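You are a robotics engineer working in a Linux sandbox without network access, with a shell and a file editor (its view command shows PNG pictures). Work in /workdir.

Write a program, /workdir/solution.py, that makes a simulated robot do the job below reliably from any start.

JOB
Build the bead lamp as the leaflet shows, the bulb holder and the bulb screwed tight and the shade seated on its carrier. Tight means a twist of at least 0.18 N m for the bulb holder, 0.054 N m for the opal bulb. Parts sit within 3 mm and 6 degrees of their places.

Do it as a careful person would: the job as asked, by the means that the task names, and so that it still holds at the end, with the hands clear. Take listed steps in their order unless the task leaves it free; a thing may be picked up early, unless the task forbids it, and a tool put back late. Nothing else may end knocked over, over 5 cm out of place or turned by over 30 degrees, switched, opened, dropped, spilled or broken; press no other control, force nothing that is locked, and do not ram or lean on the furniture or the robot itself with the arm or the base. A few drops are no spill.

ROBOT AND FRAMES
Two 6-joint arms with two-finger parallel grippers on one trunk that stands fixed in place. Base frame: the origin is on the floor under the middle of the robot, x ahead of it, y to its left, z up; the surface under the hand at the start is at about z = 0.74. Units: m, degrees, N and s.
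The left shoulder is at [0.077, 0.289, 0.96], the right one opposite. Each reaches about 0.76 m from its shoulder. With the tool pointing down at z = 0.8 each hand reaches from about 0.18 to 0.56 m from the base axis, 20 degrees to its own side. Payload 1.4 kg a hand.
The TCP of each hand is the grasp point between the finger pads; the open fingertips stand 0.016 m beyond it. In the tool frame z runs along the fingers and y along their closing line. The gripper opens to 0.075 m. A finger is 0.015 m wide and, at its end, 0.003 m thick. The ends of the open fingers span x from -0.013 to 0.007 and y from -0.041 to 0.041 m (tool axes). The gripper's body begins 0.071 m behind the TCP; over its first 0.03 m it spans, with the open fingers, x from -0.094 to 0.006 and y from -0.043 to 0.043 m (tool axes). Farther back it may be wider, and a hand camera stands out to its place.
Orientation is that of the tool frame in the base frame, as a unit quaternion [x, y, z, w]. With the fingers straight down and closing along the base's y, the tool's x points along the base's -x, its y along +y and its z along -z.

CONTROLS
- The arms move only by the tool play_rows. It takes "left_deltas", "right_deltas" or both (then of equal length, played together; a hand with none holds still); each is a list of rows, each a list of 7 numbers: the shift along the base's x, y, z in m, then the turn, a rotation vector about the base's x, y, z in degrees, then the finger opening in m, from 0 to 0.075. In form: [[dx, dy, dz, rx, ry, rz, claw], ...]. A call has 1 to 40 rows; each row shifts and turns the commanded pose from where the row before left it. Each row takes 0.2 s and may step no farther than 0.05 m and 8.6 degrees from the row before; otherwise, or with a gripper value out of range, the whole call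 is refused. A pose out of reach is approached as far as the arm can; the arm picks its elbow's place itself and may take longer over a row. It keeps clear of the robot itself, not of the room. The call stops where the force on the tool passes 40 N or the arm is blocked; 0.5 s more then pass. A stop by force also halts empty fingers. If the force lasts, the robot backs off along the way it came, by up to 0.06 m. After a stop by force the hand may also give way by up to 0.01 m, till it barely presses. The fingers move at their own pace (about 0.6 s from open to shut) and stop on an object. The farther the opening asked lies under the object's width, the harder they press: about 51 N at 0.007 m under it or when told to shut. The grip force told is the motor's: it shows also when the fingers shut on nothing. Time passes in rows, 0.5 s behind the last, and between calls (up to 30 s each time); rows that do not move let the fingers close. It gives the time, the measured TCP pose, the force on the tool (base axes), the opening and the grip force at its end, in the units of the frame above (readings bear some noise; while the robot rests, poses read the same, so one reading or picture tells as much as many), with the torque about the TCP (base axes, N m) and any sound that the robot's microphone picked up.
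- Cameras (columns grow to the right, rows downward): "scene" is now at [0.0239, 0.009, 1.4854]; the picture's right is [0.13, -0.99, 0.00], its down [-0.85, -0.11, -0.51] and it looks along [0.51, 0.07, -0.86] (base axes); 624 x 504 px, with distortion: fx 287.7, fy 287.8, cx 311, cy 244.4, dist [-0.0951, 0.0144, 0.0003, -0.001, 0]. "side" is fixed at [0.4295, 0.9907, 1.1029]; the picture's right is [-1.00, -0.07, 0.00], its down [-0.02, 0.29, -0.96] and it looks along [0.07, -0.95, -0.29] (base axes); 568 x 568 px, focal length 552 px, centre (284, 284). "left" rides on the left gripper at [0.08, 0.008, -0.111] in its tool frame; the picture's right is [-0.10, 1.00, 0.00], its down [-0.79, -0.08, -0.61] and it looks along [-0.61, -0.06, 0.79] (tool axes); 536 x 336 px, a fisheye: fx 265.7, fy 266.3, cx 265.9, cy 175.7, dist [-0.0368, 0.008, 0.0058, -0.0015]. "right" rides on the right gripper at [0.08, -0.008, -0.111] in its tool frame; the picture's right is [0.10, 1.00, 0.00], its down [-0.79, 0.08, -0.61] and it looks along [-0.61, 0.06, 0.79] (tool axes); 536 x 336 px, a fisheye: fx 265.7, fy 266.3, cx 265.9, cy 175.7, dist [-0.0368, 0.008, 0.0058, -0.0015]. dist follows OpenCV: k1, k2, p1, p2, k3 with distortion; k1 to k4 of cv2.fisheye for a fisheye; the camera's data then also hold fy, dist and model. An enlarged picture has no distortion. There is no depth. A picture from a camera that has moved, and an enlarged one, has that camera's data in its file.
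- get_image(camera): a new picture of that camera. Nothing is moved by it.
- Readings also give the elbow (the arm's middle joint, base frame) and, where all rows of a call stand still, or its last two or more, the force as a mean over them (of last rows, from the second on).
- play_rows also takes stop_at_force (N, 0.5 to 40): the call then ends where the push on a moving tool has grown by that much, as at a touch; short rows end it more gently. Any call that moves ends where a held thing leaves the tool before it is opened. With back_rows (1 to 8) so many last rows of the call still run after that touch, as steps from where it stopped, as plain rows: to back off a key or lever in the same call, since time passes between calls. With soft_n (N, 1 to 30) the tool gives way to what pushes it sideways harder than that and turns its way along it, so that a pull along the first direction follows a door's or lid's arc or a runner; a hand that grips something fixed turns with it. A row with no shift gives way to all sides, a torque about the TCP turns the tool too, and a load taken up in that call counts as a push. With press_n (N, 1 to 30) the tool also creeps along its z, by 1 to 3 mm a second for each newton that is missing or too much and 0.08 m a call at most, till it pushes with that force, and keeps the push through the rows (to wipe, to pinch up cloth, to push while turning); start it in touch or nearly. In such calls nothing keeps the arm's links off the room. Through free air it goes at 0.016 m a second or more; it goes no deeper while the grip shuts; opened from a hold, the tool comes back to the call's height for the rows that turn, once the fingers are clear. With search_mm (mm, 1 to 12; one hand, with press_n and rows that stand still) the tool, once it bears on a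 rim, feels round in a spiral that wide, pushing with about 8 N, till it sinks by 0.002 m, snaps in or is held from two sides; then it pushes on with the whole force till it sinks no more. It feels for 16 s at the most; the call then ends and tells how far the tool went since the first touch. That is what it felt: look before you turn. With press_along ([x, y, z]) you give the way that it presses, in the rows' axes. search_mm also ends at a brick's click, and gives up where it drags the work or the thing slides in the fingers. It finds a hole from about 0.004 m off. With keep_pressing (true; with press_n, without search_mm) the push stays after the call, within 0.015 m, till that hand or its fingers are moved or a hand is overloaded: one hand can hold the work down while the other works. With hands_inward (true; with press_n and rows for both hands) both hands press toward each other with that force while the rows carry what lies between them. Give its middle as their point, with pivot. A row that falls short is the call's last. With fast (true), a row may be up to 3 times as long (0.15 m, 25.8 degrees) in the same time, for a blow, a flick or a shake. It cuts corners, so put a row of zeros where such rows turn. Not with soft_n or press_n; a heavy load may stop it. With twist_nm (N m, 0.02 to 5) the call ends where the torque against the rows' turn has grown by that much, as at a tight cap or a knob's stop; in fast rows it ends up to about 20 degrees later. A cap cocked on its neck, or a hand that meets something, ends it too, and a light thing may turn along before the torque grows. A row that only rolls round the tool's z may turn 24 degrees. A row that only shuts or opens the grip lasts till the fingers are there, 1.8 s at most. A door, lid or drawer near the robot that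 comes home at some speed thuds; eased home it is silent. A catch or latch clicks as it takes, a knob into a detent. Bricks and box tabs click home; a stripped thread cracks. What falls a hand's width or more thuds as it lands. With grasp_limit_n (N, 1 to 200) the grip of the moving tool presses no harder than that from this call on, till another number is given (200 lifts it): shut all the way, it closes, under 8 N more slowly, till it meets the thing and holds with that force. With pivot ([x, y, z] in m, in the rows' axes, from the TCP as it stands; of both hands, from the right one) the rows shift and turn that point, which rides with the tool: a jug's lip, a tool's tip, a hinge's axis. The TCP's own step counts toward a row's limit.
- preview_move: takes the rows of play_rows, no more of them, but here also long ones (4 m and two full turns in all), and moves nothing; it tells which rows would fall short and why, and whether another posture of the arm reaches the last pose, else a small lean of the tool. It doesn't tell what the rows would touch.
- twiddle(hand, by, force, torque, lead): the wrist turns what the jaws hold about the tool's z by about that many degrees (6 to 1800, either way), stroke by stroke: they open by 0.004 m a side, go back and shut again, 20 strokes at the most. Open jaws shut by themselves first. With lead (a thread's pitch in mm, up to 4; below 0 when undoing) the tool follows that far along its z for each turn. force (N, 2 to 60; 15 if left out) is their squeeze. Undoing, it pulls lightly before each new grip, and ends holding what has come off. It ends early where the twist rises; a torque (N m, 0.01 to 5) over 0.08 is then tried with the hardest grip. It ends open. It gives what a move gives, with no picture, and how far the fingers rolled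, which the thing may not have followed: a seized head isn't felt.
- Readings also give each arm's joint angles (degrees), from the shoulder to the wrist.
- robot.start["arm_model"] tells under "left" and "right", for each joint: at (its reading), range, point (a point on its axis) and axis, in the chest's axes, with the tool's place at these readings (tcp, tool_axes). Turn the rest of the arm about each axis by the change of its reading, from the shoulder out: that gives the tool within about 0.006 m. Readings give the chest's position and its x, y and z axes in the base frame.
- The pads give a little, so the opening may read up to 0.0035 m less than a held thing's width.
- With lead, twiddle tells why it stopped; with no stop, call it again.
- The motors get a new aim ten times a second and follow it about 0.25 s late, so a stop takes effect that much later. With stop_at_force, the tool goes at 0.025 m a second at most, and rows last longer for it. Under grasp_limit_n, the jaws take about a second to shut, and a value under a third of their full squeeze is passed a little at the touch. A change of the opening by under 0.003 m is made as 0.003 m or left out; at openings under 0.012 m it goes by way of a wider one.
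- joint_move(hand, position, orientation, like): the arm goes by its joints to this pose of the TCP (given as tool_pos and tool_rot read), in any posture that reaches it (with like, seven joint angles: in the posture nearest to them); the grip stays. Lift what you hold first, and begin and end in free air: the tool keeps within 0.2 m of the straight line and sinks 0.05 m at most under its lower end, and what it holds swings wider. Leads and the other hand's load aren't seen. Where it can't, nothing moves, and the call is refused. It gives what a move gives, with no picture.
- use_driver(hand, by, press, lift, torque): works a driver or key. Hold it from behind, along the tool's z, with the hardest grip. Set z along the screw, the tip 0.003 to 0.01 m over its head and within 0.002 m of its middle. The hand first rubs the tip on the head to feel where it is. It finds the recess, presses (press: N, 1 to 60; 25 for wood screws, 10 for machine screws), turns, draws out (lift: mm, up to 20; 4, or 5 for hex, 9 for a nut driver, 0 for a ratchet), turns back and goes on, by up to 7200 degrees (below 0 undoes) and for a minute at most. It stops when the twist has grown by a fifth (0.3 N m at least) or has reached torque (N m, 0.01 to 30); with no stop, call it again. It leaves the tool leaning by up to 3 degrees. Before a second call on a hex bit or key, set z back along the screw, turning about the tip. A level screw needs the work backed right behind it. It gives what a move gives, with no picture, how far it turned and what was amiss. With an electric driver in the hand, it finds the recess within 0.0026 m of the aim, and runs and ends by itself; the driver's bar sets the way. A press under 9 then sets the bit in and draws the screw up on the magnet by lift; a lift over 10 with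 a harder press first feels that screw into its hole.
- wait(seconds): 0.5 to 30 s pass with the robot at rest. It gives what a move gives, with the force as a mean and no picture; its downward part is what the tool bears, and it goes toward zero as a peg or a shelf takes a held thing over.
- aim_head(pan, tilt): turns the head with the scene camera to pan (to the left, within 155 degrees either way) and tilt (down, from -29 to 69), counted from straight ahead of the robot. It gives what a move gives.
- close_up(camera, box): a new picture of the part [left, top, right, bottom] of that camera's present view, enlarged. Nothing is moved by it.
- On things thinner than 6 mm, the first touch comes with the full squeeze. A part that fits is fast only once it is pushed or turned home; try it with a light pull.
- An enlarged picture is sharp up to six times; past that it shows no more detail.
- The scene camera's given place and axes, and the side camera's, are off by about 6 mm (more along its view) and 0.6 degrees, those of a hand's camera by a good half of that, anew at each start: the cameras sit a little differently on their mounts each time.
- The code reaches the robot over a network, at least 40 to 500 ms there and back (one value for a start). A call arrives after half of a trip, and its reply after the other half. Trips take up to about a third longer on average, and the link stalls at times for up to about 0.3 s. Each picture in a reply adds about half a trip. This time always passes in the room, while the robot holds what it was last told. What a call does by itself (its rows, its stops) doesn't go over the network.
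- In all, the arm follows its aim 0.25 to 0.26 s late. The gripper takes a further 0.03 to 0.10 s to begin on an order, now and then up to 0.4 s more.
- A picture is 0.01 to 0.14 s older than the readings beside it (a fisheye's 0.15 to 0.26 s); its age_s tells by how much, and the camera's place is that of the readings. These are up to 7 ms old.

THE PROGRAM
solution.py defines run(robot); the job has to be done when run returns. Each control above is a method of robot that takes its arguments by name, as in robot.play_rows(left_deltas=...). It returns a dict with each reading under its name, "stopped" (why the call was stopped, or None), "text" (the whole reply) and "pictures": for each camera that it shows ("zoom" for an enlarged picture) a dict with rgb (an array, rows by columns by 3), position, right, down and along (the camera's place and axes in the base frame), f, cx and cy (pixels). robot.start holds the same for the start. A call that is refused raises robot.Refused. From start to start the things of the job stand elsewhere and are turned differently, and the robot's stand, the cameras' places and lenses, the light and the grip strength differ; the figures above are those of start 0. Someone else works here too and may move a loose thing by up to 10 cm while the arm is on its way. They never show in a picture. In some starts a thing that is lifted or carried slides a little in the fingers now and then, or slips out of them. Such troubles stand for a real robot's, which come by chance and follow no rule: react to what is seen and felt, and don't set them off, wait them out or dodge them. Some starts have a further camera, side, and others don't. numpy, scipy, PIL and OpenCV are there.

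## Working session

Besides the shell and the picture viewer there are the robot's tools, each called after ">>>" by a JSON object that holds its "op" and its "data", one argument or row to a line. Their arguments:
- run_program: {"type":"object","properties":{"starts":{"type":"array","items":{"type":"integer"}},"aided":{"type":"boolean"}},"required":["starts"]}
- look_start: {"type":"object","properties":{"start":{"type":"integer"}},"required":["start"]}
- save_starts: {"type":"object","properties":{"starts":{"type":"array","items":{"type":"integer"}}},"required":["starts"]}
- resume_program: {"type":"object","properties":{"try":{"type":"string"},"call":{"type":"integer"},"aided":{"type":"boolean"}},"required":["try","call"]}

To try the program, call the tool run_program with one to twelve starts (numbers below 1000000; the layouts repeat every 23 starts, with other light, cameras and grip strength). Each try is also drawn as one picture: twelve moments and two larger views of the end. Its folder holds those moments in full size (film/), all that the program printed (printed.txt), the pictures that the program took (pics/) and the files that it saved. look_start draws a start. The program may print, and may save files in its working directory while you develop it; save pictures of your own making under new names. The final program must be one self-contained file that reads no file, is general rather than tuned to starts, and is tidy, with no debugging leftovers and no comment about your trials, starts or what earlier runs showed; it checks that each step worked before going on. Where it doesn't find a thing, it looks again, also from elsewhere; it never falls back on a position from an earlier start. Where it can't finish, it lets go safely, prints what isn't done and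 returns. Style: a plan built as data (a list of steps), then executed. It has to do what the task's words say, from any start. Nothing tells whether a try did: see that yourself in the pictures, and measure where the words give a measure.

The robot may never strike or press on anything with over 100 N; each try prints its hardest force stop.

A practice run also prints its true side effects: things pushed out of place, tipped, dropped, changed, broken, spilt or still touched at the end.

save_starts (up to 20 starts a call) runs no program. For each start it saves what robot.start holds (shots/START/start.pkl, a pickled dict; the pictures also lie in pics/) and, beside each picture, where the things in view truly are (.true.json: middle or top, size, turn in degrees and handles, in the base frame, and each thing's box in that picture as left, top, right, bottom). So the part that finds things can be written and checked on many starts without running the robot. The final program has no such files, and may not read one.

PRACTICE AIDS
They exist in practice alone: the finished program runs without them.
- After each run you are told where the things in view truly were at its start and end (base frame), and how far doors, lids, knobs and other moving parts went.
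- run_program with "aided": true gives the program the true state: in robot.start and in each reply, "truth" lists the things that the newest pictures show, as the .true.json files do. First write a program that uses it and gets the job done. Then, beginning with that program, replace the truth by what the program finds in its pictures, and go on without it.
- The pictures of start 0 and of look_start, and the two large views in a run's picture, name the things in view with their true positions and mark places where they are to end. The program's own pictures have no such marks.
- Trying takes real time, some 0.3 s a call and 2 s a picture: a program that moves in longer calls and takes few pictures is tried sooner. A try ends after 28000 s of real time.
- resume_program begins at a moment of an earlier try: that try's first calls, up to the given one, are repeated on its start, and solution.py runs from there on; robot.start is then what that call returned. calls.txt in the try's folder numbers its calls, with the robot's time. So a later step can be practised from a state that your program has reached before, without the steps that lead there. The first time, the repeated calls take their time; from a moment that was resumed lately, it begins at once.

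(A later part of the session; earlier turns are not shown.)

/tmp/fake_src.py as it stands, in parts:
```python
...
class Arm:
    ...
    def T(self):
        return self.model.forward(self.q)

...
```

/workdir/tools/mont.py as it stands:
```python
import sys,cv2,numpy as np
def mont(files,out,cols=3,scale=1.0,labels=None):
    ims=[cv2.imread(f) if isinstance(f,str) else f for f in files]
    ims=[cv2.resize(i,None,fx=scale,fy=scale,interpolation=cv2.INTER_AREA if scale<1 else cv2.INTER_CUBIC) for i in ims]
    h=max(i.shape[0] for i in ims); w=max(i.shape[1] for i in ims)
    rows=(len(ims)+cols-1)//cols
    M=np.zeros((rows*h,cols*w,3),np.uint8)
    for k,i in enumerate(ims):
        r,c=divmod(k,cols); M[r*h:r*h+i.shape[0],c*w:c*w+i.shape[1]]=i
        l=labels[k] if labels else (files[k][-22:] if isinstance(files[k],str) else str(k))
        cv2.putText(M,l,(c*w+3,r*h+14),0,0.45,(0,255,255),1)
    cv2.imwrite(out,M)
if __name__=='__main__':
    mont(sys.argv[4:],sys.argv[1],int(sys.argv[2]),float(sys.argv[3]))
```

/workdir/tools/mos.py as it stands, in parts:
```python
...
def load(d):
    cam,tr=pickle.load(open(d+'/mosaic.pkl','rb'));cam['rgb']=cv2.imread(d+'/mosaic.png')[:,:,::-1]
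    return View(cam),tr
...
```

```bash
cd /workdir; sed -n 374,520p runs/024_start5/log.txt | grep -v "miss" | grep -vE "^  #.*play" | cut -c1-260
```

```text
SAVED holder 311
>> take  right holder  
look55 r [3.7, 4.0, -0.1, 0.8, -0.8, 0.2] sha98 hol64 foo95 cre54 bul87 blo95 blu25 red58  {'foo': [0.4, -1.9, -0.1], 'bul': [-0.3, 1.4, -0.2], 'hol': [-2.4, 3.5, 1.0]} 1.3s | car off [-0.4, -0.1] lev 149.8 tilt 0.0 ERR [-1.2, -1.1, -0.0] tilt 0 yaw 13.0/-31.0
look56 r [0.8, 0.5, 0.2, -0.0, -0.1, -0.0] sha96 foo90 cre88 bul98 blo88 blu3 hol65   0.4s | car off [-0.4, -0.1] lev 149.8 tilt 0.0 ERR [-1.2, -1.1, -0.0] tilt 0 yaw 13.0/-31.0 ft 0
look57 r [0.1, 0.7, -0.5, 0.2, -0.1, 0.1] sha96 foo90 cre100 bul100 blo96 blu7 hol69 grip [0.9, 0.3, -0.4, -0.0, -1.7, 0.5]  1.1s 
>> call_watcher  right  
look58 r [1.5, 2.9, 2.1, 0.3, 0.2, 0.0] l [-0.6, -0.1, -1.1, 0.2, -0.1, -0.2] gre93 sha91 red100 foo81 cre91 car81 blo89 bul57 hol64 grip [-0.1, 0.2, -0.5, 0.0, 1.7, 1.2] {'foo': [-0.2, 2.4, 0.1]} 2.1s | hol off [-2.5, -2.2] lev 200.7 tilt 2.7 ERR [-0.4, -1.7,
look59 r [0.3, 0.4, 1.1, 0.1, -0.1, -0.0] l [-0.2, -0.0, -0.4, -0.0, -0.0, 0.0] gre81 sha92 red96 foo81 cre98 car79 blo87 bul36 hol64 grip [-0.1, 0.2, -0.1, -0.1, 1.0, 0.0]  2.7s | hol off [-0.8, -0.7] lev 184.1 tilt 1.0 ERR [-0.3, -1.3, 0.0] tilt 2 yaw -120.0
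>> enter  
>> align     
look60 r [-0.0, 0.3, 1.2, 0.1, -0.1, 0.1] l [-0.1, 0.2, -0.4, -0.0, -0.0, -0.0] gre73 sha88 red95 foo86 cre95 car83 blo87 bul50 hol61 grip [0.2, 0.1, 0.1, -0.1, -0.5, -0.5] {'sha': [0.9, -0.8, 0.1], 'blo': [0.9, -0.8, 0.0], 'bul': [1.3, -0.1, 0.5]} 1.9s | hol 
look61 r [1.1, -0.6, 0.3, 0.0, 0.1, -0.2] l [-0.1, 0.0, -0.2, -0.0, -0.0, -0.0] sha84 red96 hol58 foo92 cre97 car87 blo89 bul43 gre72 grip [0.1, 0.1, -0.1, -0.2, 0.3, -0.3]  2.1s | hol off [-0.5, -0.5] lev 170.1 tilt 0.3 ERR [-0.2, -0.5, -0.5] tilt 0 yaw -120.
look62 r [0.1, 0.1, 0.4, 0.0, -0.0, -0.0] l [-0.0, 0.0, -0.1, -0.0, -0.0, 0.0] sha88 red96 hol63 foo92 cre95 car88 blo89 bul50 gre70 grip [0.0, 0.3, -0.4, -0.1, 0.7, 0.4]  2.2s | hol off [-0.6, -0.3] lev 170.1 tilt 0.6 ERR [-0.3, -0.4, -0.5] tilt 0 yaw -121.0/
look63 r [-0.3, -0.2, -0.7, -0.1, 0.1, 0.0] l [-0.0, 0.0, -0.1, 0.0, -0.0, -0.0] sha92 red95 hol62 foo85 cre97 car82 blo90 bul43 gre74 grip [-0.2, -0.4, 1.2, -0.1, -2.2, -0.3]  1.9s | hol off [-0.5, -0.5] lev 173.4 tilt 1.2 ERR [-0.3, -0.8, -0.4] tilt 1 yaw -1
>> align     
look64 r [0.6, 0.0, 1.0, 0.1, -0.1, -0.1] l [-0.1, 0.0, -0.1, -0.0, -0.0, 0.0] gre84 sha90 red97 foo76 cre100 car81 blo90 bul29 hol64 grip [-0.1, 0.1, -0.1, -0.0, 0.2, 0.2]  2.8s | hol off [-0.0, -0.4] lev 181.5 tilt 0.3 ERR [-0.9, -1.4, -0.5] tilt 1 yaw -120.
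look65 r [0.3, 0.2, 0.8, 0.1, -0.0, -0.0] l [-0.0, 0.0, -0.1, 0.0, -0.0, -0.0] sha86 red95 hol63 foo85 cre95 car83 blo90 bul43 gre74 grip [0.2, -0.1, -0.1, -0.1, 0.0, -0.9]  1.8s | hol off [0.3, 0.8] lev 173.3 tilt 1.4 ERR [-0.9, -1.2, -0.8] tilt 1 yaw -120.0/
look66 r [0.3, -0.2, 0.3, 0.0, -0.1, -0.0] l [0.0, 0.0, -0.0, -0.0, 0.0, 0.0] sha84 red96 hol63 foo85 cre100 car83 blo90 bul43 gre74 grip [-0.1, 0.1, -0.2, 0.2, 0.4, 0.6]  2.0s | hol off [0.2, 1.2] lev 173.6 tilt 1.2 ERR [-0.8, -1.1, -0.6] tilt 1 yaw -120.0/-3
look67 r [-0.1, 0.1, 0.1, -0.0, -0.0, 0.0] l [0.0, -0.0, -0.0, -0.0, 0.0, 0.0] gre85 sha86 red93 foo76 cre95 car81 blo91 bul43 hol64 grip [-0.1, 0.2, 0.2, -0.1, -0.3, 1.0]  1.8s | hol off [-0.5, 1.1] lev 182.6 tilt 1.4 ERR [-0.1, -1.3, -0.7] tilt 0 yaw -120.0/
>> align     
look68 r [0.5, -0.1, 0.5, 0.0, -0.1, -0.1] l [-0.0, -0.0, -0.0, -0.0, -0.0, 0.0] gre86 sha85 red95 foo82 cre98 car80 blo90 bul50 hol60 grip [0.0, -0.1, -0.1, 0.0, 0.3, -0.0]  1.8s | hol off [1.2, -0.4] lev 180.3 tilt 0.7 ERR [-0.5, -1.0, -0.1] tilt 2 yaw -120.
look69 r [0.1, 0.2, 0.6, 0.1, -0.0, 0.0] l [-0.0, 0.0, -0.0, 0.0, -0.0, -0.0] sha82 red94 hol66 foo80 cre97 car82 blo93 bul43 gre76 grip [0.1, 0.1, -0.2, -0.0, 0.1, 0.0]  0.7s | hol off [1.4, 1.4] lev 174.7 tilt 0.6 ERR [-0.4, -0.7, -0.7] tilt 2 yaw -119.0/-31
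look70 r [0.3, -0.0, 0.7, 0.1, -0.0, -0.1] l [-0.0, 0.0, -0.0, -0.0, -0.0, 0.0] sha78 red95 hol62 foo80 cre95 car85 blo93 bul57 gre73 grip [0.0, -0.0, 0.0, -0.1, -0.0, -0.4]  1.8s | hol off [3.4, 3.8] lev 175.1 tilt 2.1 ERR [-0.8, -0.7, -0.4] tilt 2 yaw -120.0
look71 r [-0.3, -0.0, -0.3, -0.1, 0.0, 0.0] l [0.0, -0.0, -0.0, -0.0, 0.0, -0.0] gre89 sha81 red96 foo78 cre95 car80 blo90 bul43 hol65 grip [-0.2, 0.1, 0.2, -0.1, -0.3, 0.4]  1.7s | hol off [4.3, 3.2] lev 185.8 tilt 1.9 ERR [-0.8, -1.3, -0.8] tilt 2 yaw -120.0
>> align     
look72 r [-0.2, 0.7, 0.6, 0.1, -0.0, 0.1] l [0.0, -0.1, -0.0, 0.0, -0.0, 0.0] gre84 sha89 red96 foo88 cre95 car80 blo91 bul29 hol64 grip [0.1, -0.4, 0.0, 0.2, 0.1, -0.6]  3.0s | hol off [-1.7, 0.1] lev 180.4 tilt 0.9 ERR [-0.6, -1.6, -0.2] tilt 2 yaw -120.0/-3
look73 r [0.2, 0.0, 0.7, 0.1, -0.1, -0.0] l [0.0, 0.0, -0.0, -0.0, -0.0, -0.0] sha84 red95 hol62 foo86 cre95 car82 blo92 bul43 gre86 grip [0.3, 0.0, -0.4, -0.0, 0.2, -0.3]  1.7s | hol off [-1.1, 1.1] lev 173.5 tilt 0.7 ERR [-0.1, -0.8, -0.1] tilt 1 yaw -120.0/
look74 r [0.2, -0.0, 0.4, 0.0, -0.0, -0.0] l [-0.0, 0.0, -0.0, -0.0, -0.0, 0.0] sha86 red95 hol60 foo86 cre92 car84 blo92 bul43 gre75 grip [-0.1, 0.1, 0.2, -0.0, -0.1, 0.1]  1.6s | hol off [-0.7, 1.2] lev 173.6 tilt 1.5 ERR [-0.7, -1.1, -0.1] tilt 1 yaw -120.0
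look75 r [-0.1, -0.0, -0.1, -0.0, 0.0, 0.0] l [0.0, -0.0, -0.0, -0.0, -0.0, -0.0] gre85 sha93 red96 foo78 cre95 car77 blo91 bul36 hol64 grip [-0.3, 0.1, 0.3, -0.1, -0.2, 0.7]  2.6s | hol off [-2.5, -0.0] lev 187.2 tilt 1.5 ERR [-0.2, -1.5, -0.5] tilt 1 yaw -12
>> align     
look76 r [0.1, 0.1, 0.5, 0.1, -0.0, -0.0] l [-0.0, -0.0, -0.0, -0.0, -0.0, 0.0] gre82 sha83 red94 foo88 cre95 car81 blo91 bul43 hol59 grip [0.0, -0.1, -0.1, 0.0, 0.0, -0.1]  1.7s | hol off [-0.2, 1.2] lev 180.3 tilt 0.0 ERR [-0.9, -0.7, -0.3] tilt 2 yaw -119.0
look77 r [0.0, 0.2, 0.4, 0.0, -0.0, 0.0] l [0.0, -0.0, -0.0, 0.0, -0.0, 0.0] sha78 red95 hol65 foo86 cre97 car83 blo93 bul57 gre78 grip [-0.0, 0.0, 0.1, -0.0, 0.2, -0.2]  2.1s | hol off [2.2, 3.7] lev 175.1 tilt 1.1 ERR [-0.8, -1.4, -0.6] tilt 2 yaw -120.0/-31
look78 r [0.1, 0.1, 0.3, 0.0, -0.0, -0.0] l [-0.0, -0.0, -0.0, -0.0, -0.0, 0.0] sha78 red94 hol64 foo80 cre95 car83 blo90 bul50 gre72 grip [0.1, -0.1, -0.3, 0.0, 0.1, -0.3]  1.8s | hol off [3.1, 4.4] lev 175.1 tilt 2.0 ERR [-0.2, -1.0, -0.6] tilt 2 yaw -120.0/
look79 r [-0.4, 0.2, 0.2, 0.0, 0.0, 0.1] l [0.0, -0.0, -0.0, 0.0, 0.0, -0.0] gre86 sha82 red97 foo78 cre98 car78 blo91 bul64 hol61 grip [-0.1, 0.0, 0.3, -0.1, -0.9, 0.4]  1.7s | hol off [2.5, 3.6] lev 184.8 tilt 2.1 ERR [-0.5, -1.0, -0.8] tilt 2 yaw -120.0/-31
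>> align     
look80 r [0.0, 0.1, 0.2, 0.0, -0.0, 0.0] l [0.0, -0.0, -0.0, -0.0, -0.0, 0.0] gre86 sha90 red97 foo88 cre98 car80 blo91 bul36 hol64 grip [0.1, -0.2, -0.0, 0.0, 0.1, -0.2]  3.0s | hol off [0.1, -1.2] lev 179.5 tilt 0.2 ERR [-0.5, -1.1, -0.2] tilt 2 yaw -120.0/-
look81 r [0.1, 0.2, 0.2, 0.0, 0.0, 0.0] l [-0.0, -0.0, -0.0, 0.0, -0.0, -0.0] sha87 red95 hol65 foo86 cre95 car82 blo92 bul43 gre75 grip [0.1, -0.1, -0.3, -0.2, 0.8, -1.0]  1.8s | hol off [1.0, -0.6] lev 173.8 tilt 1.0 ERR [-1.1, -1.3, -0.9] tilt 2 yaw -120.0/
look82 r [0.1, 0.0, 0.3, 0.0, -0.0, -0.0] l [0.0, -0.0, -0.0, -0.0, -0.0, 0.0] sha84 red95 hol62 foo85 cre95 car83 blo93 bul43 gre75 grip [0.1, 0.1, 0.1, -0.0, -0.2, -0.1]  1.9s | hol off [0.2, 0.6] lev 173.3 tilt 1.5 ERR [-0.8, -0.7, -0.3] tilt 1 yaw -120.0/-
look83 r [0.0, 0.0, 0.2, 0.0, 0.0, -0.0] l [-0.0, 0.0, -0.0, -0.0, -0.0, 0.0] gre85 sha89 red96 foo76 cre98 car77 blo91 bul43 hol63 grip [-0.3, 0.3, -0.1, -0.1, 0.3, 1.3]  1.8s | hol off [-1.0, 0.3] lev 186.1 tilt 1.7 ERR [-0.4, -1.1, -0.5] tilt 1 yaw -119.0/-
TROUBLE t=570 the holder won't go onto the lamp @ screw>thread>enter
>> recover 
>> free_hand  right
>> put_down  right 
look84 r [1.3, 1.9, 9.1, 1.1, -0.8, -0.1] gre33 car30 red58 cre65 grip [-0.0, 0.0, 0.0, 0.0, 0.0, 0.0] {'foo': [0.9, 1.6, -0.2]} 0.5s 
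look85 r [-0.1, 0.0, 0.2, 0.0, -0.0, 0.0] gre29 car28 red53 cre81 grip [-0.0, -0.0, 0.0, 0.0, -0.0, 0.0]  0.5s 
TROUBLE t=576 the holder doesn't show in the fingers @ recover>free_hand>put_down>see_held
>> recover 
>> free_hand  right
>> put_down  right 
TROUBLE t=579 the right arm was stopped on its way: stopped in row 2 (right hand): the force on the tool passed its limit at 40 N (the readings are from after the s @ recover>free_hand>put_down>travel
>> recover 
>> free_hand  right
>> put_down  right 
TROUBLE t=581 the right arm was stopped on its way: stopped in row 5 (right hand): the force on the tool passed its limit at 40 N (the readings are from after the s @ recover>free_hand>put_down>travel
>> recover 
```

```bash
cd /workdir; ls runs/024_start5 | grep -v look | head -30; python3 - <<'E'
import json,glob
for s in (0,5,6,9,12):
    f=sorted(glob.glob(f'shots/{s}/pics/*scene.true.json'))[0]
    d=json.load(open(f))
    d=d if isinstance(d,list) else d.get('things',d)
    print(s,[(t['name'][:9],t.get('size')) for t in d])
E
rm -f view/a.png; python3 tools/mont.py view/a.png 1 0.75 runs/024_start5/look062.jpg runs/024_start5/look066.jpg
```

```text
blue.pkl
calls.txt
carrier.pkl
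cream.pkl
film
film.png
foot.pkl
green.pkl
holder.pkl
lag.txt
log.txt
pics
printed.txt
red.pkl
solution.py
survey1.jpg
survey2.jpg
survey3.jpg
survey4.jpg
watchdog.txt
0 [('weighted ', [0.132, 0.132, 0.17]), ('blue lamp', [0.058, 0.058, 0.038]), ('cream lam', [0.052, 0.052, 0.033]), ('red lamp ', [0.046, 0.046, 0.029]), ('green lam', [0.04, 0.04, 0.024]), ('brass sha', [0.175, 0.175, 0.016]), ('coiled ro', [0.158, 0.158, 0.132]), ('bulb hold', [0.027, 0.027, 0.042]), ('opal bulb', [0.045, 0.045, 0.07]), ('drilled b', [0.06, 0.06, 0.022])]
5 [('weighted ', [0.132, 0.132, 0.17]), ('blue lamp', [0.058, 0.058, 0.038]), ('cream lam', [0.052, 0.052, 0.033]), ('red lamp ', [0.046, 0.046, 0.029]), ('green lam', [0.04, 0.04, 0.024]), ('brass sha', [0.175, 0.175, 0.016]), ('coiled ro', [0.158, 0.158, 0.132]), ('bulb hold', [0.027, 0.027, 0.042]), ('opal bulb', [0.045, 0.045, 0.07])]
6 [('weighted ', [0.132, 0.132, 0.17]), ('blue lamp', [0.058, 0.058, 0.038]), ('cream lam', [0.052, 0.052, 0.033]), ('red lamp ', [0.046, 0.046, 0.029]), ('green lam', [0.04, 0.04, 0.024]), ('brass sha', [0.175, 0.175, 0.016]), ('coiled ro', [0.158, 0.158, 0.132]), ('bulb hold', [0.027, 0.027, 0.042]), ('opal bulb', [0.045, 0.045, 0.07]), ('drilled b', [0.06, 0.06, 0.022])]
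9 [('weighted ', [0.132, 0.132, 0.17]), ('blue lamp', [0.058, 0.058, 0.038]), ('cream lam', [0.052, 0.052, 0.033]), ('red lamp ', [0.046, 0.046, 0.029]), ('green lam', [0.04, 0.04, 0.024]), ('brass sha', [0.175, 0.175, 0.016]), ('coiled ro', [0.158, 0.158, 0.132]), ('bulb hold', [0.027, 0.027, 0.042]), ('opal bulb', [0.045, 0.045, 0.07]), ('drilled b', [0.06, 0.06, 0.022])]
12 [('weighted ', [0.132, 0.132, 0.17]), ('blue lamp', [0.058, 0.058, 0.038]), ('cream lam', [0.052, 0.052, 0.033]), ('red lamp ', [0.046, 0.046, 0.029]), ('green lam', [0.04, 0.04, 0.024]), ('brass sha', [0.175, 0.175, 0.016]), ('coiled ro', [0.158, 0.158, 0.132]), ('bulb hold', [0.027, 0.027, 0.042]), ('opal bulb', [0.045, 0.045, 0.07]), ('drilled b', [0.06, 0.06, 0.022])]
```

View /workdir/view/a.png

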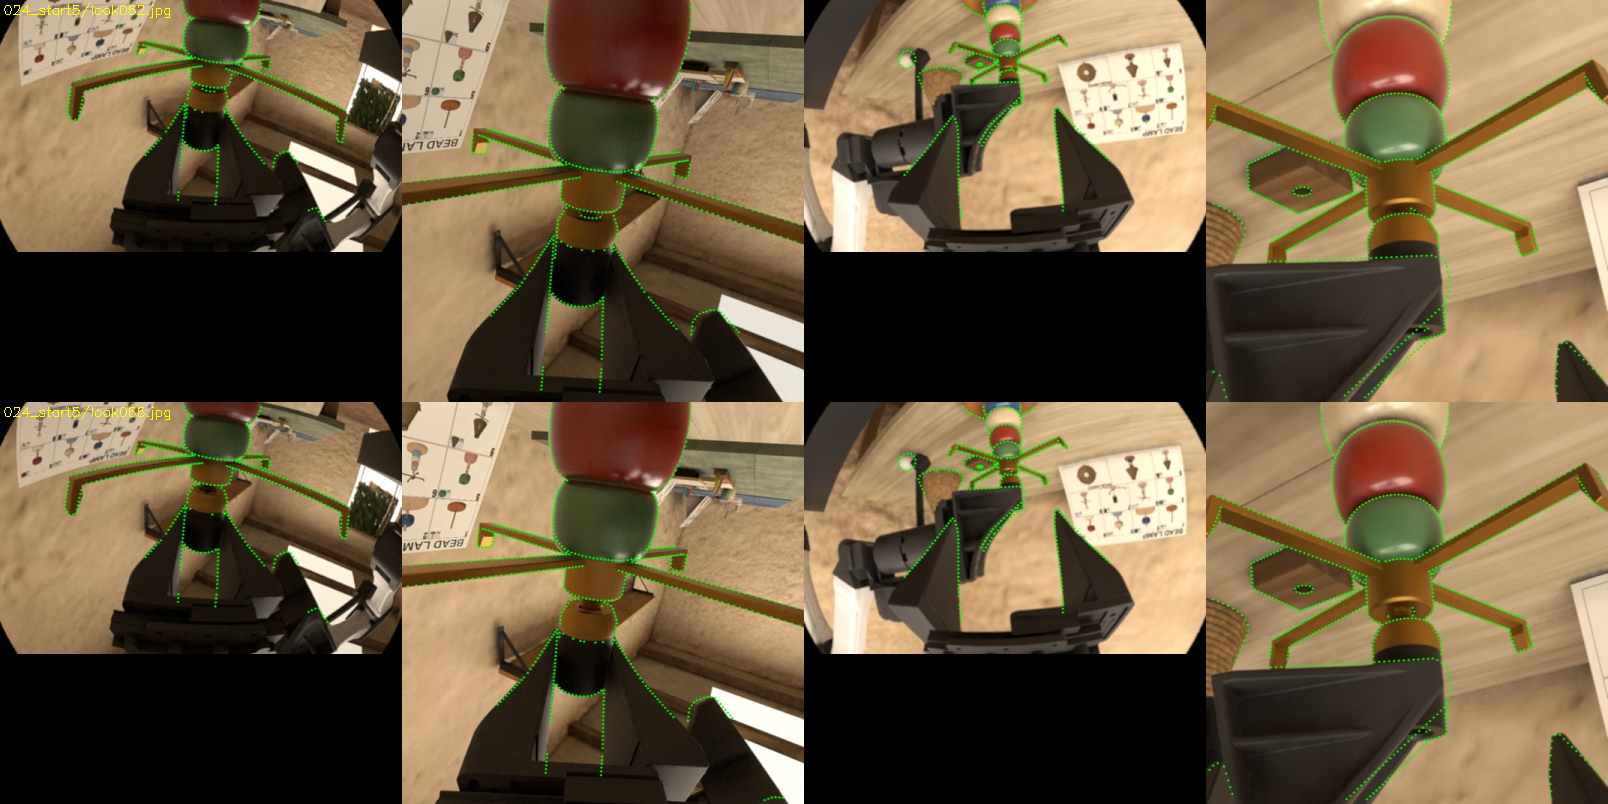

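```bash
cd /workdir; python3 - <<'E'
import pickle,numpy as np
np.set_printoptions(precision=4,suppress=True)
for r in ('024_start5','024_start9'):
  for n in 'blue cream red green carrier holder'.split():
    d=pickle.load(open(f'runs/{r}/{n}.pkl','rb'))
    print(r,n,{k[:3]:round(1e3*(T[2,3]-0.74),1) for k,T in d['things'].items() if k in('foot','shade','block','carrier','green')},d['things']['foot'][:3,2])
E
grep -n "TABLE =" src/*.py; cat src/d_fit.py
```

```text
024_start5 blue {'foo': np.float64(0.1), 'sha': np.float64(0.1), 'gre': np.float64(-0.0), 'blo': np.float64(-0.3), 'car': np.float64(0.0)} [0.0001 0.     1.    ]
024_start5 cream {'foo': np.float64(1.4), 'sha': np.float64(0.1), 'gre': np.float64(0.3), 'blo': np.float64(-0.6), 'car': np.float64(0.7)} [-0.0002  0.0002  1.    ]
024_start5 red {'foo': np.float64(2.3), 'sha': np.float64(0.1), 'gre': np.float64(0.5), 'blo': np.float64(-0.5), 'car': np.float64(1.3)} [-0.0013  0.0007  1.    ]
024_start5 green {'foo': np.float64(3.5), 'sha': np.float64(0.1), 'gre': np.float64(1.0), 'blo': np.float64(-0.2), 'car': np.float64(2.5)} [-0.0018 -0.0002  1.    ]
024_start5 carrier {'foo': np.float64(3.4), 'sha': np.float64(0.2), 'gre': np.float64(126.6), 'blo': np.float64(0.4), 'car': np.float64(3.3)} [-0.0021 -0.0006  1.    ]
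024_start5 holder {'foo': np.float64(3.9), 'sha': np.float64(0.2), 'gre': np.float64(125.9), 'blo': np.float64(1.1), 'car': np.float64(150.7)} [-0.003  -0.0008  1.    ]
024_start9 blue {'foo': np.float64(0.1), 'sha': np.float64(0.1), 'gre': np.float64(0.0), 'blo': np.float64(-0.2), 'car': np.float64(-0.0)} [-0.  0.  1.]
024_start9 cream {'foo': np.float64(1.0), 'sha': np.float64(0.3), 'gre': np.float64(0.3), 'blo': np.float64(-0.3), 'car': np.float64(1.2)} [-0.0015 -0.0007  1.    ]
024_start9 red {'foo': np.float64(1.9), 'sha': np.float64(0.3), 'gre': np.float64(1.4), 'blo': np.float64(-0.2), 'car': np.float64(1.4)} [-0.0028 -0.0007  1.    ]
024_start9 green {'foo': np.float64(2.4), 'sha': np.float64(0.6), 'gre': np.float64(1.3), 'blo': np.float64(-0.0), 'car': np.float64(1.4)} [-0.0049 -0.0006  1.    ]
024_start9 carrier {'foo': np.float64(2.3), 'sha': np.float64(0.7), 'gre': np.float64(123.5), 'blo': np.float64(-0.1), 'car': np.float64(1.2)} [-0.0051 -0.0002  1.    ]
024_start9 holder {'foo': np.float64(2.7), 'sha': np.float64(0.8), 'gre': np.float64(124.1), 'blo': np.float64(0.5), 'car': np.float64(149.6)} [-0.0058 -0.0002  1.    ]
src/a_geom.py:12:TABLE = 0.74
from c_shapes import *


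def outline(view, thing, others=(), spacing=5.0, most=90):
    """Visible edge points of a thing: world points, pixels, outward normals, colour names."""
    M = inv(view.T) @ thing.T
    eye = inv(M)[:3, 3]
    found = []
    for piece in thing.pieces:
        if piece.colour is None or piece.facing is not None and piece.facing @ unit(eye - piece.middle) < 0.2:
            continue
        Pc = apply(M, piece.points)
        if Pc[:, 2].min() < 0.012:
            continue
        ring = cv2.convexHull((1000 * Pc[:, :2] / Pc[:, 2:]).astype(np.float32), returnPoints=False)[:, 0]
        ring = np.r_[ring, ring[0]]
        uv = view.pixels(Pc[ring])
        length = np.r_[0, np.cumsum(np.linalg.norm(np.diff(uv, axis=0), axis=1) + 1e-9)]
        count = int(np.clip(length[-1] / spacing, 8, most))
        s = (np.arange(count) + 0.37) * length[-1] / count
        P, before, after = (np.stack([np.interp(s + d, length, piece.points[ring, k], period=length[-1])
                                      for k in range(3)], 1) for d in (0, -1.5, 1.5))
        tangent = view.pixels(apply(M, after)) - view.pixels(apply(M, before))
        normal = tangent[:, ::-1] * [1, -1] / (np.linalg.norm(tangent, axis=1, keepdims=True) + 1e-9)
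        keep = view.inside(view.pixels(apply(M, P)), 4)
        for other in thing.pieces:
            if other is not piece and other.facing is None:
                mark = piece.facing is not None
                keep &= ~other.hides(eye, P + 0.002 * piece.facing if mark else P, -0.0001 if mark else 0.0004)
        found.append((P[keep], normal[keep], np.full(keep.sum(), piece.colour, object)))
    if not found:
        return np.zeros((0, 3)), np.zeros((0, 2)), np.zeros((0, 2)), np.zeros(0, object)
    P, normal, colour = (np.concatenate(part) for part in zip(*found))
    P = apply(thing.T, P)
    keep = np.ones(len(P), bool)
    rays = P - view.T[:3, 3]
    rays /= np.linalg.norm(rays, axis=1, keepdims=True)
    for other in others:
        if other is thing:
            continue
        back = inv(other.T)
        for piece in other.pieces:
            if piece.facing is None:
                towards = apply(other.T, piece.middle) - view.T[:3, 3]
                near = keep & (towards @ towards - (rays @ towards) ** 2 < (piece.radius + 0.004) ** 2)
                if near.any():
                    margin = 0.0015 if piece.colour in ("robot", None) else 0.0005
                    keep[near] = ~piece.hides(apply(back, view.T[:3, 3]), apply(back, P[near]), margin)
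    return P[keep], view.project(P[keep]), normal[keep], colour[keep]


def sample(image, uv):
    uv = uv.astype(np.float32)
    flat = uv.reshape(len(uv), -1, 2)
    out = cv2.remap(image, flat[..., 0], flat[..., 1], cv2.INTER_LINEAR, borderMode=cv2.BORDER_REPLICATE)
    return out.reshape(uv.shape[:-1] + image.shape[2:])


def snap(view, uv, normal, colour, reach, inset):
    """For each edge point: the offset (px) of the likeliest edge along its normal, and its quality.

    The thing's own colour is looked for inset pixels inside the edge."""
    half = int(reach) + inset + 4
    s = np.arange(-half, half + 1.0)
    tangent = normal[:, ::-1] * [1, -1]
    line = uv[:, None] + s[None, :, None] * normal[:, None]
    colours = np.mean([sample(view.image, line + k * tangent[:, None]) for k in (-2, -1, 0, 1, 2)], 0)
    slope = ndimage.gaussian_filter1d(colours, 1.0, axis=1, order=1)
    slope = slope / colours.mean(1, keepdims=True) @ TONES
    edge = np.where((colour == "hole")[:, None], slope[..., 0].clip(0), np.linalg.norm(slope, axis=2))
    within = view.tones(np.roll(ndimage.uniform_filter1d(colours, 3, axis=1), inset, axis=1))
    quality = edge / (edge + EDGE)
    for name in set(colour):
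        quality[colour == name] *= likeness(within[colour == name], name)
    peak = (edge >= np.roll(edge, 1, 1)) & (edge > np.roll(edge, -1, 1)) & (np.abs(s) <= reach + 0.5)
    best = np.argmax(peak * quality * np.exp(-0.5 * (s / reach) ** 2), 1).clip(1, 2 * half - 1)
    rows = np.arange(len(uv))
    a, b, c = (edge[rows, best + k] for k in (-1, 0, 1))
    offset = s[best] + np.clip(0.5 * (a - c) / np.minimum(a - 2 * b + c, -1e-9), -0.5, 0.5)
    return offset, (peak * quality)[rows, best]


def slide(view, uv, normal, colour, reach):
    """The shift (px) of a whole outline that fits the picture best, and its score."""
    k = 1.5 ** max(0, math.ceil(math.log(reach / 20, 1.5)))
    n = int(reach / k) + 1
    size = (2 * n + 1, 2 * n + 1)
    total = np.zeros(size)
    step = max(1, len(uv) // 120)
    for p, d, name in zip(((uv + 0.5) / k - 0.5)[::step], normal[::step], colour[::step]):
        ex, ey = (cv2.getRectSubPix(view.map(k, kind), size, tuple(p)) for kind in "xy")
        across, along = (np.linalg.norm(ex * a + ey * b, axis=2) for a, b in (d, (-d[1], d[0])))
        edge = np.maximum(across - along, 0)
        total += edge / (edge + EDGE) * cv2.getRectSubPix(view.map(k, name), size, tuple(p - 2 * d))
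    total /= len(uv[::step])
    gy, gx = np.mgrid[-n:n + 1, -n:n + 1]
    i = np.argmax(total * (1 - 0.15 * (gx * gx + gy * gy) / n ** 2))
    return np.array([gx.flat[i], gy.flat[i]]) * k, total.flat[i]


class Free:
    """Views and things that may shift and turn together about a point, with this covariance."""

    def __init__(self, members, point, cov):
        self.members, self.point, self.cov = members, np.array(point, float), cov
        self.basis = np.linalg.cholesky(cov + 1e-14 * np.eye(6))
        self.x = np.zeros(6)

    def move(self, dx):
        self.x += dx
        step = self.basis @ dx
        for member in self.members:
            member.T = shifted(turned(member.T, rot(step[3:]), self.point), step[:3])
        self.point = self.point + step[:3]


def spread(shift, turn, axes=np.eye(3)):
    """The covariance of a pose that is unsure by so many m and degrees along the axes."""
    basis = np.kron(np.eye(2), axes) * np.r_[np.broadcast_to(shift, 3), np.radians(np.broadcast_to(turn, 3))]
    return basis @ basis.T


def edge_rows(view, thing, frees, P, normal):
    """How the edge points move along their normals (px) with each freedom."""
    uv = view.project(P)
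    g = np.stack([((view.project(P + 1e-5 * e) - uv) * normal).sum(1) for e in np.eye(3)], 1) / 1e-5
    rows = []
    for free in frees:
        sign = any(m is thing for m in free.members) - any(m is view for m in free.members)
        rows.append(sign * np.c_[g, np.cross(P - free.point, g)] @ free.basis)
    return np.hstack(rows), np.linalg.norm(g, axis=1)


def fit(pairs, frees, others=(), search=0.0, reaches=(0.004, 0.002, 0.001, 0.0006)):
    """Move the freedoms till each (view, thing) pair's outline lies on the picture's edges.

    With search (m), each outline is first slid to its best place that near. Gives for
    each pair the share of its outline that was met, and the number of its points."""
    for reach in ([search] if search else []) + list(reaches):
        sliding = search and reach == search
        J, r, w, scale, spans = [], [], [], [], []
        for view, thing in pairs:
            P, uv, normal, colour = outline(view, thing, others)
            spans.append(len(P) if len(P) >= 8 else 0)
            if not spans[-1]:
                continue
            rows, gain = edge_rows(view, thing, frees, P, normal)
            gain = np.median(gain)
            blur = np.array([min(BLUR.get(name, 0.0) * gain, 2.5) for name in colour])
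            if sliding:
                shift, score = slide(view, uv, normal, colour, reach * gain)
                offset, quality = normal @ shift, np.full(len(P), score)
                width = max(2.0, 0.15 * reach * gain)
            else:
                pixels = float(np.clip(reach * gain, 2.5, 40))
                offset, quality = snap(view, uv, normal, colour, pixels, max(3, int(0.0017 * gain)))
                offset += 0.5 * blur * (thing.name in BEADS)
                width = pixels / 3
            noise = np.hypot(math.hypot(0.35, 0.00012 * gain), 0.7 * blur) * max(1.0, math.sqrt(len(P) / 25))
            J.append(rows)
            r.append(offset)
            w.append(np.c_[quality, noise ** -2])
            scale.append(np.hypot(width, blur))
        if not J:
            return [(0.0, 0)] * len(pairs)
        J, r, w, scale = np.vstack(J), np.concatenate(r), np.vstack(w), np.concatenate(scale)
        x = np.concatenate([free.x for free in frees])
        dx = np.zeros(len(x))
        for widen in (8, 4, 2, 1, 1, 0.7) if sliding else (2, 1, 1, 0.7):
            weight = w[:, 0] ** 2 * w[:, 1] / (1 + ((r - J @ dx) / (scale * widen)) ** 2) ** 2
            H = (J.T * weight) @ J + np.eye(len(x))
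            dx = np.linalg.solve(H, (J.T * weight) @ r - x)
        cov = np.linalg.inv(H)
        for i, free in enumerate(frees):
            free.move(dx[6 * i:6 * i + 6])
            free.cov = free.basis @ cov[6 * i:6 * i + 6, 6 * i:6 * i + 6] @ free.basis.T
    met = (w[:, 0] > 0.3) & (np.abs(r - J @ dx) < np.maximum(1.2 * scale, 1.0))
    return [(float(part.mean()) if len(part) else 0.0, len(part)) for part in np.split(met, np.cumsum(spans)[:-1])]


def ranked(views, thing, poses, others, search, inertia=0.0):
    """The poses in the order of how well the thing's outline, slid by up to search (m), fits the views.

    With inertia, those that are turned least from its present pose are preferred."""
    scores, trial = -inertia * np.linalg.norm(rotvec(poses[:, :3, :3] @ thing.T[:3, :3].T), axis=1), copy.copy(thing)
    others = [other for other in others if other is not thing]
    for view in views:
        gain = view.f / np.linalg.norm(apply(poses[0], thing.middle) - view.T[:3, 3])
        view = view.cut(apply(poses, thing.dots).reshape(-1, 3), 1.5 * search * gain + 12)
        for i, trial.T in enumerate(poses):
            P, uv, normal, colour = outline(view, trial, others, max(4.0, 0.003 * gain))
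            if len(P) >= 10:
                scores[i] += (slide(view, uv, normal, colour, max(2.0, search * gain))[1] - 0.25) * len(P)
    return poses[np.argsort(-scores)]
```

```bash
cd /workdir; sed -n 343,480p runs/024_start9/log.txt | grep -v "miss" | grep -vE "^  #.*play" | sed -E 's/ (sha|foo|cre|bul|blo|blu|red|gre)[0-9]+//g; s/ l \[[^]]*\]//; s/\{[^}]*\}//' | cut -c1-200 | head -32;  echo; sed -n '1340,$p' runs/024_start9/log.txt | grep -v "miss" | grep -vE "^  #.*play" | sed -E 's/ (sha|foo|cre|bul|blo|blu|red|gre)[0-9]+//g; s/ l \[[^]]*\]//; s/\{[^}]*\}//' | tail -34| cut -c1-200
```

```text
SAVED holder 272
>> take  right holder  
look50 r [2.8, 1.3, 1.4, 0.4, -0.2, 0.3] hol80   1.2s | car off [-0.8, -0.0] lev 148.5 tilt 0.0 ERR [-0.4, -1.0, -0.0] tilt 0 yaw -179.0/179.0 ft 0
look51 r [1.4, 0.2, 0.4, 0.1, -0.1, -0.1] hol68   0.3s | car off [-0.8, -0.0] lev 148.5 tilt 0.0 ERR [-0.4, -1.0, -0.0] tilt 0 yaw -179.0/179.0 ft 0
look52 r [0.4, 0.4, -0.2, 0.1, 0.0, 0.0] hol57 grip [0.6, -0.4, -0.4, 0.1, 0.5, -0.3]  1.0s 
>> call_watcher  right  
look53 r [2.5, 2.1, -0.4, -0.0, 0.1, -0.2] hol67 car82 grip [-0.2, 0.1, 0.3, 0.1, 0.7, 0.6]  1.1s | hol off [7.1, -2.0] lev 194.4 tilt 2.0 ERR [0.2, -0.6, -0.1] tilt 2 yaw -136.0/179.0 ft 0
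look54 r [0.1, 1.1, 1.0, 0.1, 0.0, 0.2] hol66 car83 grip [0.0, -0.0, 0.1, -0.1, -0.1, -0.4]  0.6s | hol off [-2.7, 1.5] lev 186.1 tilt 0.5 ERR [0.7, -1.6, -0.5] tilt 0 yaw -135.0/179.0 ft 0
>> enter  
>> align     
look55 r [0.0, 0.4, 0.7, 0.1, 0.0, 0.1] car89 hol65 grip [0.1, -0.0, -0.2, -0.0, 0.1, -0.1]  0.8s | hol off [-1.6, 0.0] lev 176.1 tilt 0.1 ERR [-0.1, -1.0, -0.7] tilt 0 yaw -135.0/179.0 ft 0
look56 r [0.2, 0.1, 0.3, 0.0, -0.0, 0.0] car87 hol66 grip [-0.1, 0.0, 0.2, -0.0, -0.3, -0.0]  0.7s | hol off [-0.9, 0.2] lev 178.3 tilt 0.8 ERR [0.4, -1.0, -0.7] tilt 0 yaw -135.0/179.0 ft 0
look57 r [0.0, 0.1, -0.1, -0.0, 0.0, 0.0] hol63 car87 grip [0.0, -0.0, 0.1, 0.2, 0.2, -0.1]  1.7s | hol off [-1.3, -0.3] lev 177.1 tilt 0.2 ERR [0.2, -0.3, -1.0] tilt 0 yaw -135.0/179.0 ft 0
look58 r [0.1, 0.1, 0.2, 0.0, 0.0, 0.0] hol64 car88 grip [-0.0, 0.0, 0.1, 0.1, -0.2, 0.2]  1.8s | hol off [-1.0, -0.2] lev 177.7 tilt 0.3 ERR [0.5, -1.3, -0.6] tilt 0 yaw -135.0/179.0 ft 0
look59 r [-0.0, 0.3, 0.4, 0.1, 0.0, 0.0] car85 hol62 grip [0.0, -0.2, -0.3, -0.3, 0.4, -1.1]  1.9s | hol off [-0.1, -0.3] lev 168.7 tilt 0.8 ERR [0.3, -0.1, -0.7] tilt 0 yaw -135.0/179.0 ft 0
look60 r [0.5, 0.4, 0.8, 0.1, -0.1, -0.0] car83 hol60 grip [-0.0, -0.1, -0.5, 0.0, 1.0, -0.1]  1.9s | hol off [-0.1, -0.2] lev 168.6 tilt 0.6 ERR [0.2, -0.2, -0.8] tilt 0 yaw -135.0/179.0 ft 0
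look61 r [-0.1, 0.1, -0.6, -0.1, 0.1, 0.0] car87 hol63 grip [0.0, 0.3, 1.2, 0.1, -2.3, 0.9]  2.1s | hol off [0.1, 0.2] lev 176.3 tilt 1.5 ERR [0.3, -0.2, -1.2] tilt 1 yaw -135.0/179.0 ft 0
>> align     
look62 r [0.3, 0.3, 0.4, 0.0, -0.0, 0.0] hol62 car85 grip [-0.1, 0.0, 0.1, 0.0, -0.1, 0.1]  1.8s | hol off [-0.9, -0.3] lev 178.2 tilt 0.8 ERR [-0.0, -0.4, -0.3] tilt 1 yaw -135.0/179.0 ft 0
look63 r [0.4, 0.6, 0.4, 0.1, 0.1, 0.1] hol67 car87 grip [0.2, -0.0, -0.3, 0.2, 0.0, -0.0]  1.9s | hol off [-1.4, 0.0] lev 176.3 tilt 0.5 ERR [0.4, -0.0, -0.2] tilt 1 yaw -135.0/179.0 ft 0
look64 r [0.1, 0.1, 0.2, 0.0, 0.0, 0.0] car85 hol65 grip [0.1, 0.0, -0.1, 0.0, 0.1, 0.1]  0.6s | hol off [-1.2, 0.0] lev 178.0 tilt 0.2 ERR [0.4, -0.1, -0.4] tilt 0 yaw -136.0/179.0 ft 0
look65 r [0.0, 0.1, -0.0, -0.0, 0.0, 0.0] car85 hol66 grip [0.0, 0.0, -0.0, 0.0, 0.0, 0.0]  0.6s | hol off [-1.4, 0.1] lev 177.9 tilt 0.2 ERR [0.3, 0.0, -0.5] tilt 0 yaw -136.0/179.0 ft 0
look66 r [0.2, 0.3, 0.2, 0.0, 0.0, 0.0] car85 hol65 grip [-0.1, -0.1, 0.4, -0.0, -0.2, -0.5]  0.7s | hol off [0.5, 0.8] lev 171.1 tilt 1.1 ERR [-0.3, -0.4, -0.4] tilt 1 yaw -136.0/179.0 ft 0
look67 r [0.0, 0.3, 0.4, 0.1, -0.0, 0.0] car83 hol64 grip [-0.1, -0.1, -0.2, -0.1, 0.2, -0.2]  1.6s | hol off [0.8, 1.5] lev 172.1 tilt 1.8 ERR [-0.1, -0.1, -0.4] tilt 2 yaw -137.0/179.0 ft 0
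look68 r [0.0, -0.1, -0.3, -0.1, 0.0, -0.0] hol63 car81 grip [0.0, 0.3, -0.1, 0.1, 0.4, 1.1]  1.6s | hol off [0.1, 2.2] lev 189.7 tilt 2.8 ERR [0.5, -0.8, -0.7] tilt 2 yaw -137.0/179.0 ft 0
>> align     
look69 r [-0.1, 0.3, -0.0, 0.0, 0.1, 0.1] hol69 car85 grip [-0.0, 0.0, 0.1, 0.2, -0.3, 0.1]  1.9s | hol off [-0.2, 0.4] lev 179.1 tilt 0.3 ERR [0.4, -0.8, -0.3] tilt 1 yaw -136.0/179.0 ft 0
look70 r [-0.0, 0.1, -0.0, 0.0, 0.0, 0.0] hol61 car87 grip [0.0, -0.0, 0.0, -0.1, 0.0, -0.1]  1.6s | hol off [0.0, 0.4] lev 178.6 tilt 0.4 ERR [0.5, -0.6, -0.9] tilt 1 yaw -136.0/179.0 ft 0
look71 r [-0.2, 0.3, 0.2, 0.0, -0.0, 0.1] car85 hol65 grip [0.1, -0.0, -0.2, -0.0, 0.1, -0.1]  0.7s | hol off [-0.2, 0.5] lev 176.9 tilt 0.5 ERR [0.4, -0.3, -0.6] tilt 1 yaw -136.0/179.0 ft 0
look72 r [0.6, -0.0, 0.1, 0.0, 0.0, -0.0] hol69 car86 grip [0.0, 0.0, 0.0, -0.1, -0.1, -0.1]  1.9s | hol off [0.7, -0.0] lev 176.2 tilt 0.2 ERR [0.4, -0.1, -1.2] tilt 1 yaw -137.0/179.0 ft 0
look73 r [-0.0, 0.3, 0.2, 0.0, 0.0, 0.0] car85 hol64 grip [0.0, -0.1, 0.2, -0.1, -0.1, -0.3]  2.0s | hol off [1.8, 1.4] lev 172.2 tilt 1.4 ERR [0.0, -0.0, -1.1] tilt 1 yaw -137.0/179.0 ft 0
look74 r [0.0, 0.2, 0.3, 0.1, 0.0, 0.0] car83 hol68 grip [-0.0, -0.1, -0.0, -0.1, 0.1, -0.2]  0.8s | hol off [1.8, 2.3] lev 172.4 tilt 2.2 ERR [-0.1, -0.4, -0.9] tilt 2 yaw -137.0/179.0 ft 0

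STROKE holder 40 False [0.09, 0.04, 0.02, 0.07]
look212 car78 hol74   0.4s | hol off [0.2, -0.2] lev 165.6 tilt 0.4 ERR [-0.1, -0.4, 1.4] tilt 0 yaw -39.0/-176.0 ft 0
STROKE holder 40 False [0.04, 0.09, 0.1, 0.04]
look213 car75 hol75   0.5s | hol off [0.3, -0.2] lev 164.7 tilt 0.5 ERR [-0.1, -0.2, 0.4] tilt 0 yaw 87.0/-176.0 ft 0
STROKE holder 40 False [0.03, 0.05, 0.05, 0.14]
look214 car82 hol75   0.5s | hol off [0.3, -0.2] lev 164.2 tilt 0.5 ERR [-0.1, -0.3, 0.9] tilt 0 yaw -148.0/-177.0 ft 0
STROKE holder 40 True [0.41, 0.45]
look215 car78 hol79   0.5s | hol off [0.4, -0.3] lev 164.1 tilt 0.3 ERR [0.1, -0.4, 0.7] tilt 0 yaw 137.0/179.0 ft 0
STROKE holder 40 True [0.47, 0.49]
look216 car83 hol88   2.0s | hol off [0.2, -0.3] lev 164.5 tilt 0.7 ERR [-0.0, -0.2, 1.1] tilt 0 yaw 61.0/107.0 ft 0
STROKE holder 40 True [0.55, 0.47]
look217 car76 hol85   1.9s | hol off [0.6, 0.1] lev 164.4 tilt 0.9 ERR [0.4, 0.3, 1.0] tilt 0 yaw -14.0/35.0 ft 0
STROKE holder 40 True [0.45, 0.51]
look218 car72 hol88   1.7s | hol off [0.6, -0.2] lev 164.4 tilt 0.5 ERR [0.6, -0.3, 1.0] tilt 0 yaw -88.0/-38.0 ft 0
STROKE holder 40 True [0.46, 0.5]
look219 car67 hol88   1.5s | hol off [0.5, -0.6] lev 164.2 tilt 0.5 ERR [0.3, -0.5, 0.8] tilt 0 yaw -162.0/-111.0 ft 0
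STROKE holder 40 True [0.41, 0.47]
look220 car77 hol79   1.8s | hol off [0.3, -0.5] lev 164.1 tilt 0.5 ERR [-0.0, -0.4, 0.7] tilt 0 yaw 123.0/175.0 ft 0
STROKE holder 40 True [0.42, 0.39]
look221 car78 hol86   2.1s | hol off [0.3, -0.2] lev 164.5 tilt 0.7 ERR [0.0, -0.1, 1.0] tilt 0 yaw 46.0/98.0 ft 0
STROKE holder 40 True [0.45, 0.52]
look222 car74 hol87   2.1s | hol off [0.6, -0.0] lev 164.5 tilt 0.9 ERR [0.4, 0.2, 1.1] tilt 0 yaw -27.0/27.0 ft 0
STROKE holder 40 True [0.34, 0.48, 0.49]
look223 car74 hol86   1.8s | hol off [0.4, -0.6] lev 164.2 tilt 0.6 ERR [0.2, -0.5, 0.7] tilt 0 yaw -175.0/-119.0 ft 0
STROKE holder 40 True [0.55, 0.48]
look224 car79 hol78   1.7s | hol off [0.4, -0.4] lev 164.2 tilt 0.6 ERR [-0.0, -0.4, 0.8] tilt 0 yaw 114.0/170.0 ft 0
STROKE holder 40 True [0.45, 0.57]
look225 car81 hol86   2.2s | hol off [0.2, -0.3] lev 164.6 tilt 0.6 ERR [-0.0, -0.2, 1.1] tilt 0 yaw 40.0/97.0 ft 0
STROKE holder 40 False [0.48, 0.4, 0.53, 0.52, 0.5, 0.48]
look226 car67 hol87   2.0s | hol off [0.1, -0.8] lev 164.7 tilt 0.5 ERR [-0.1, -0.8, 1.2] tilt 0 yaw 173.0/-127.0 ft 0
TROUBLE t=2463 the holder does not get tight @ screw
STEP holder False t=2463 dt=1984 real=2475 cpu=342
>> free_hand  right
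>> free_hand  left
```

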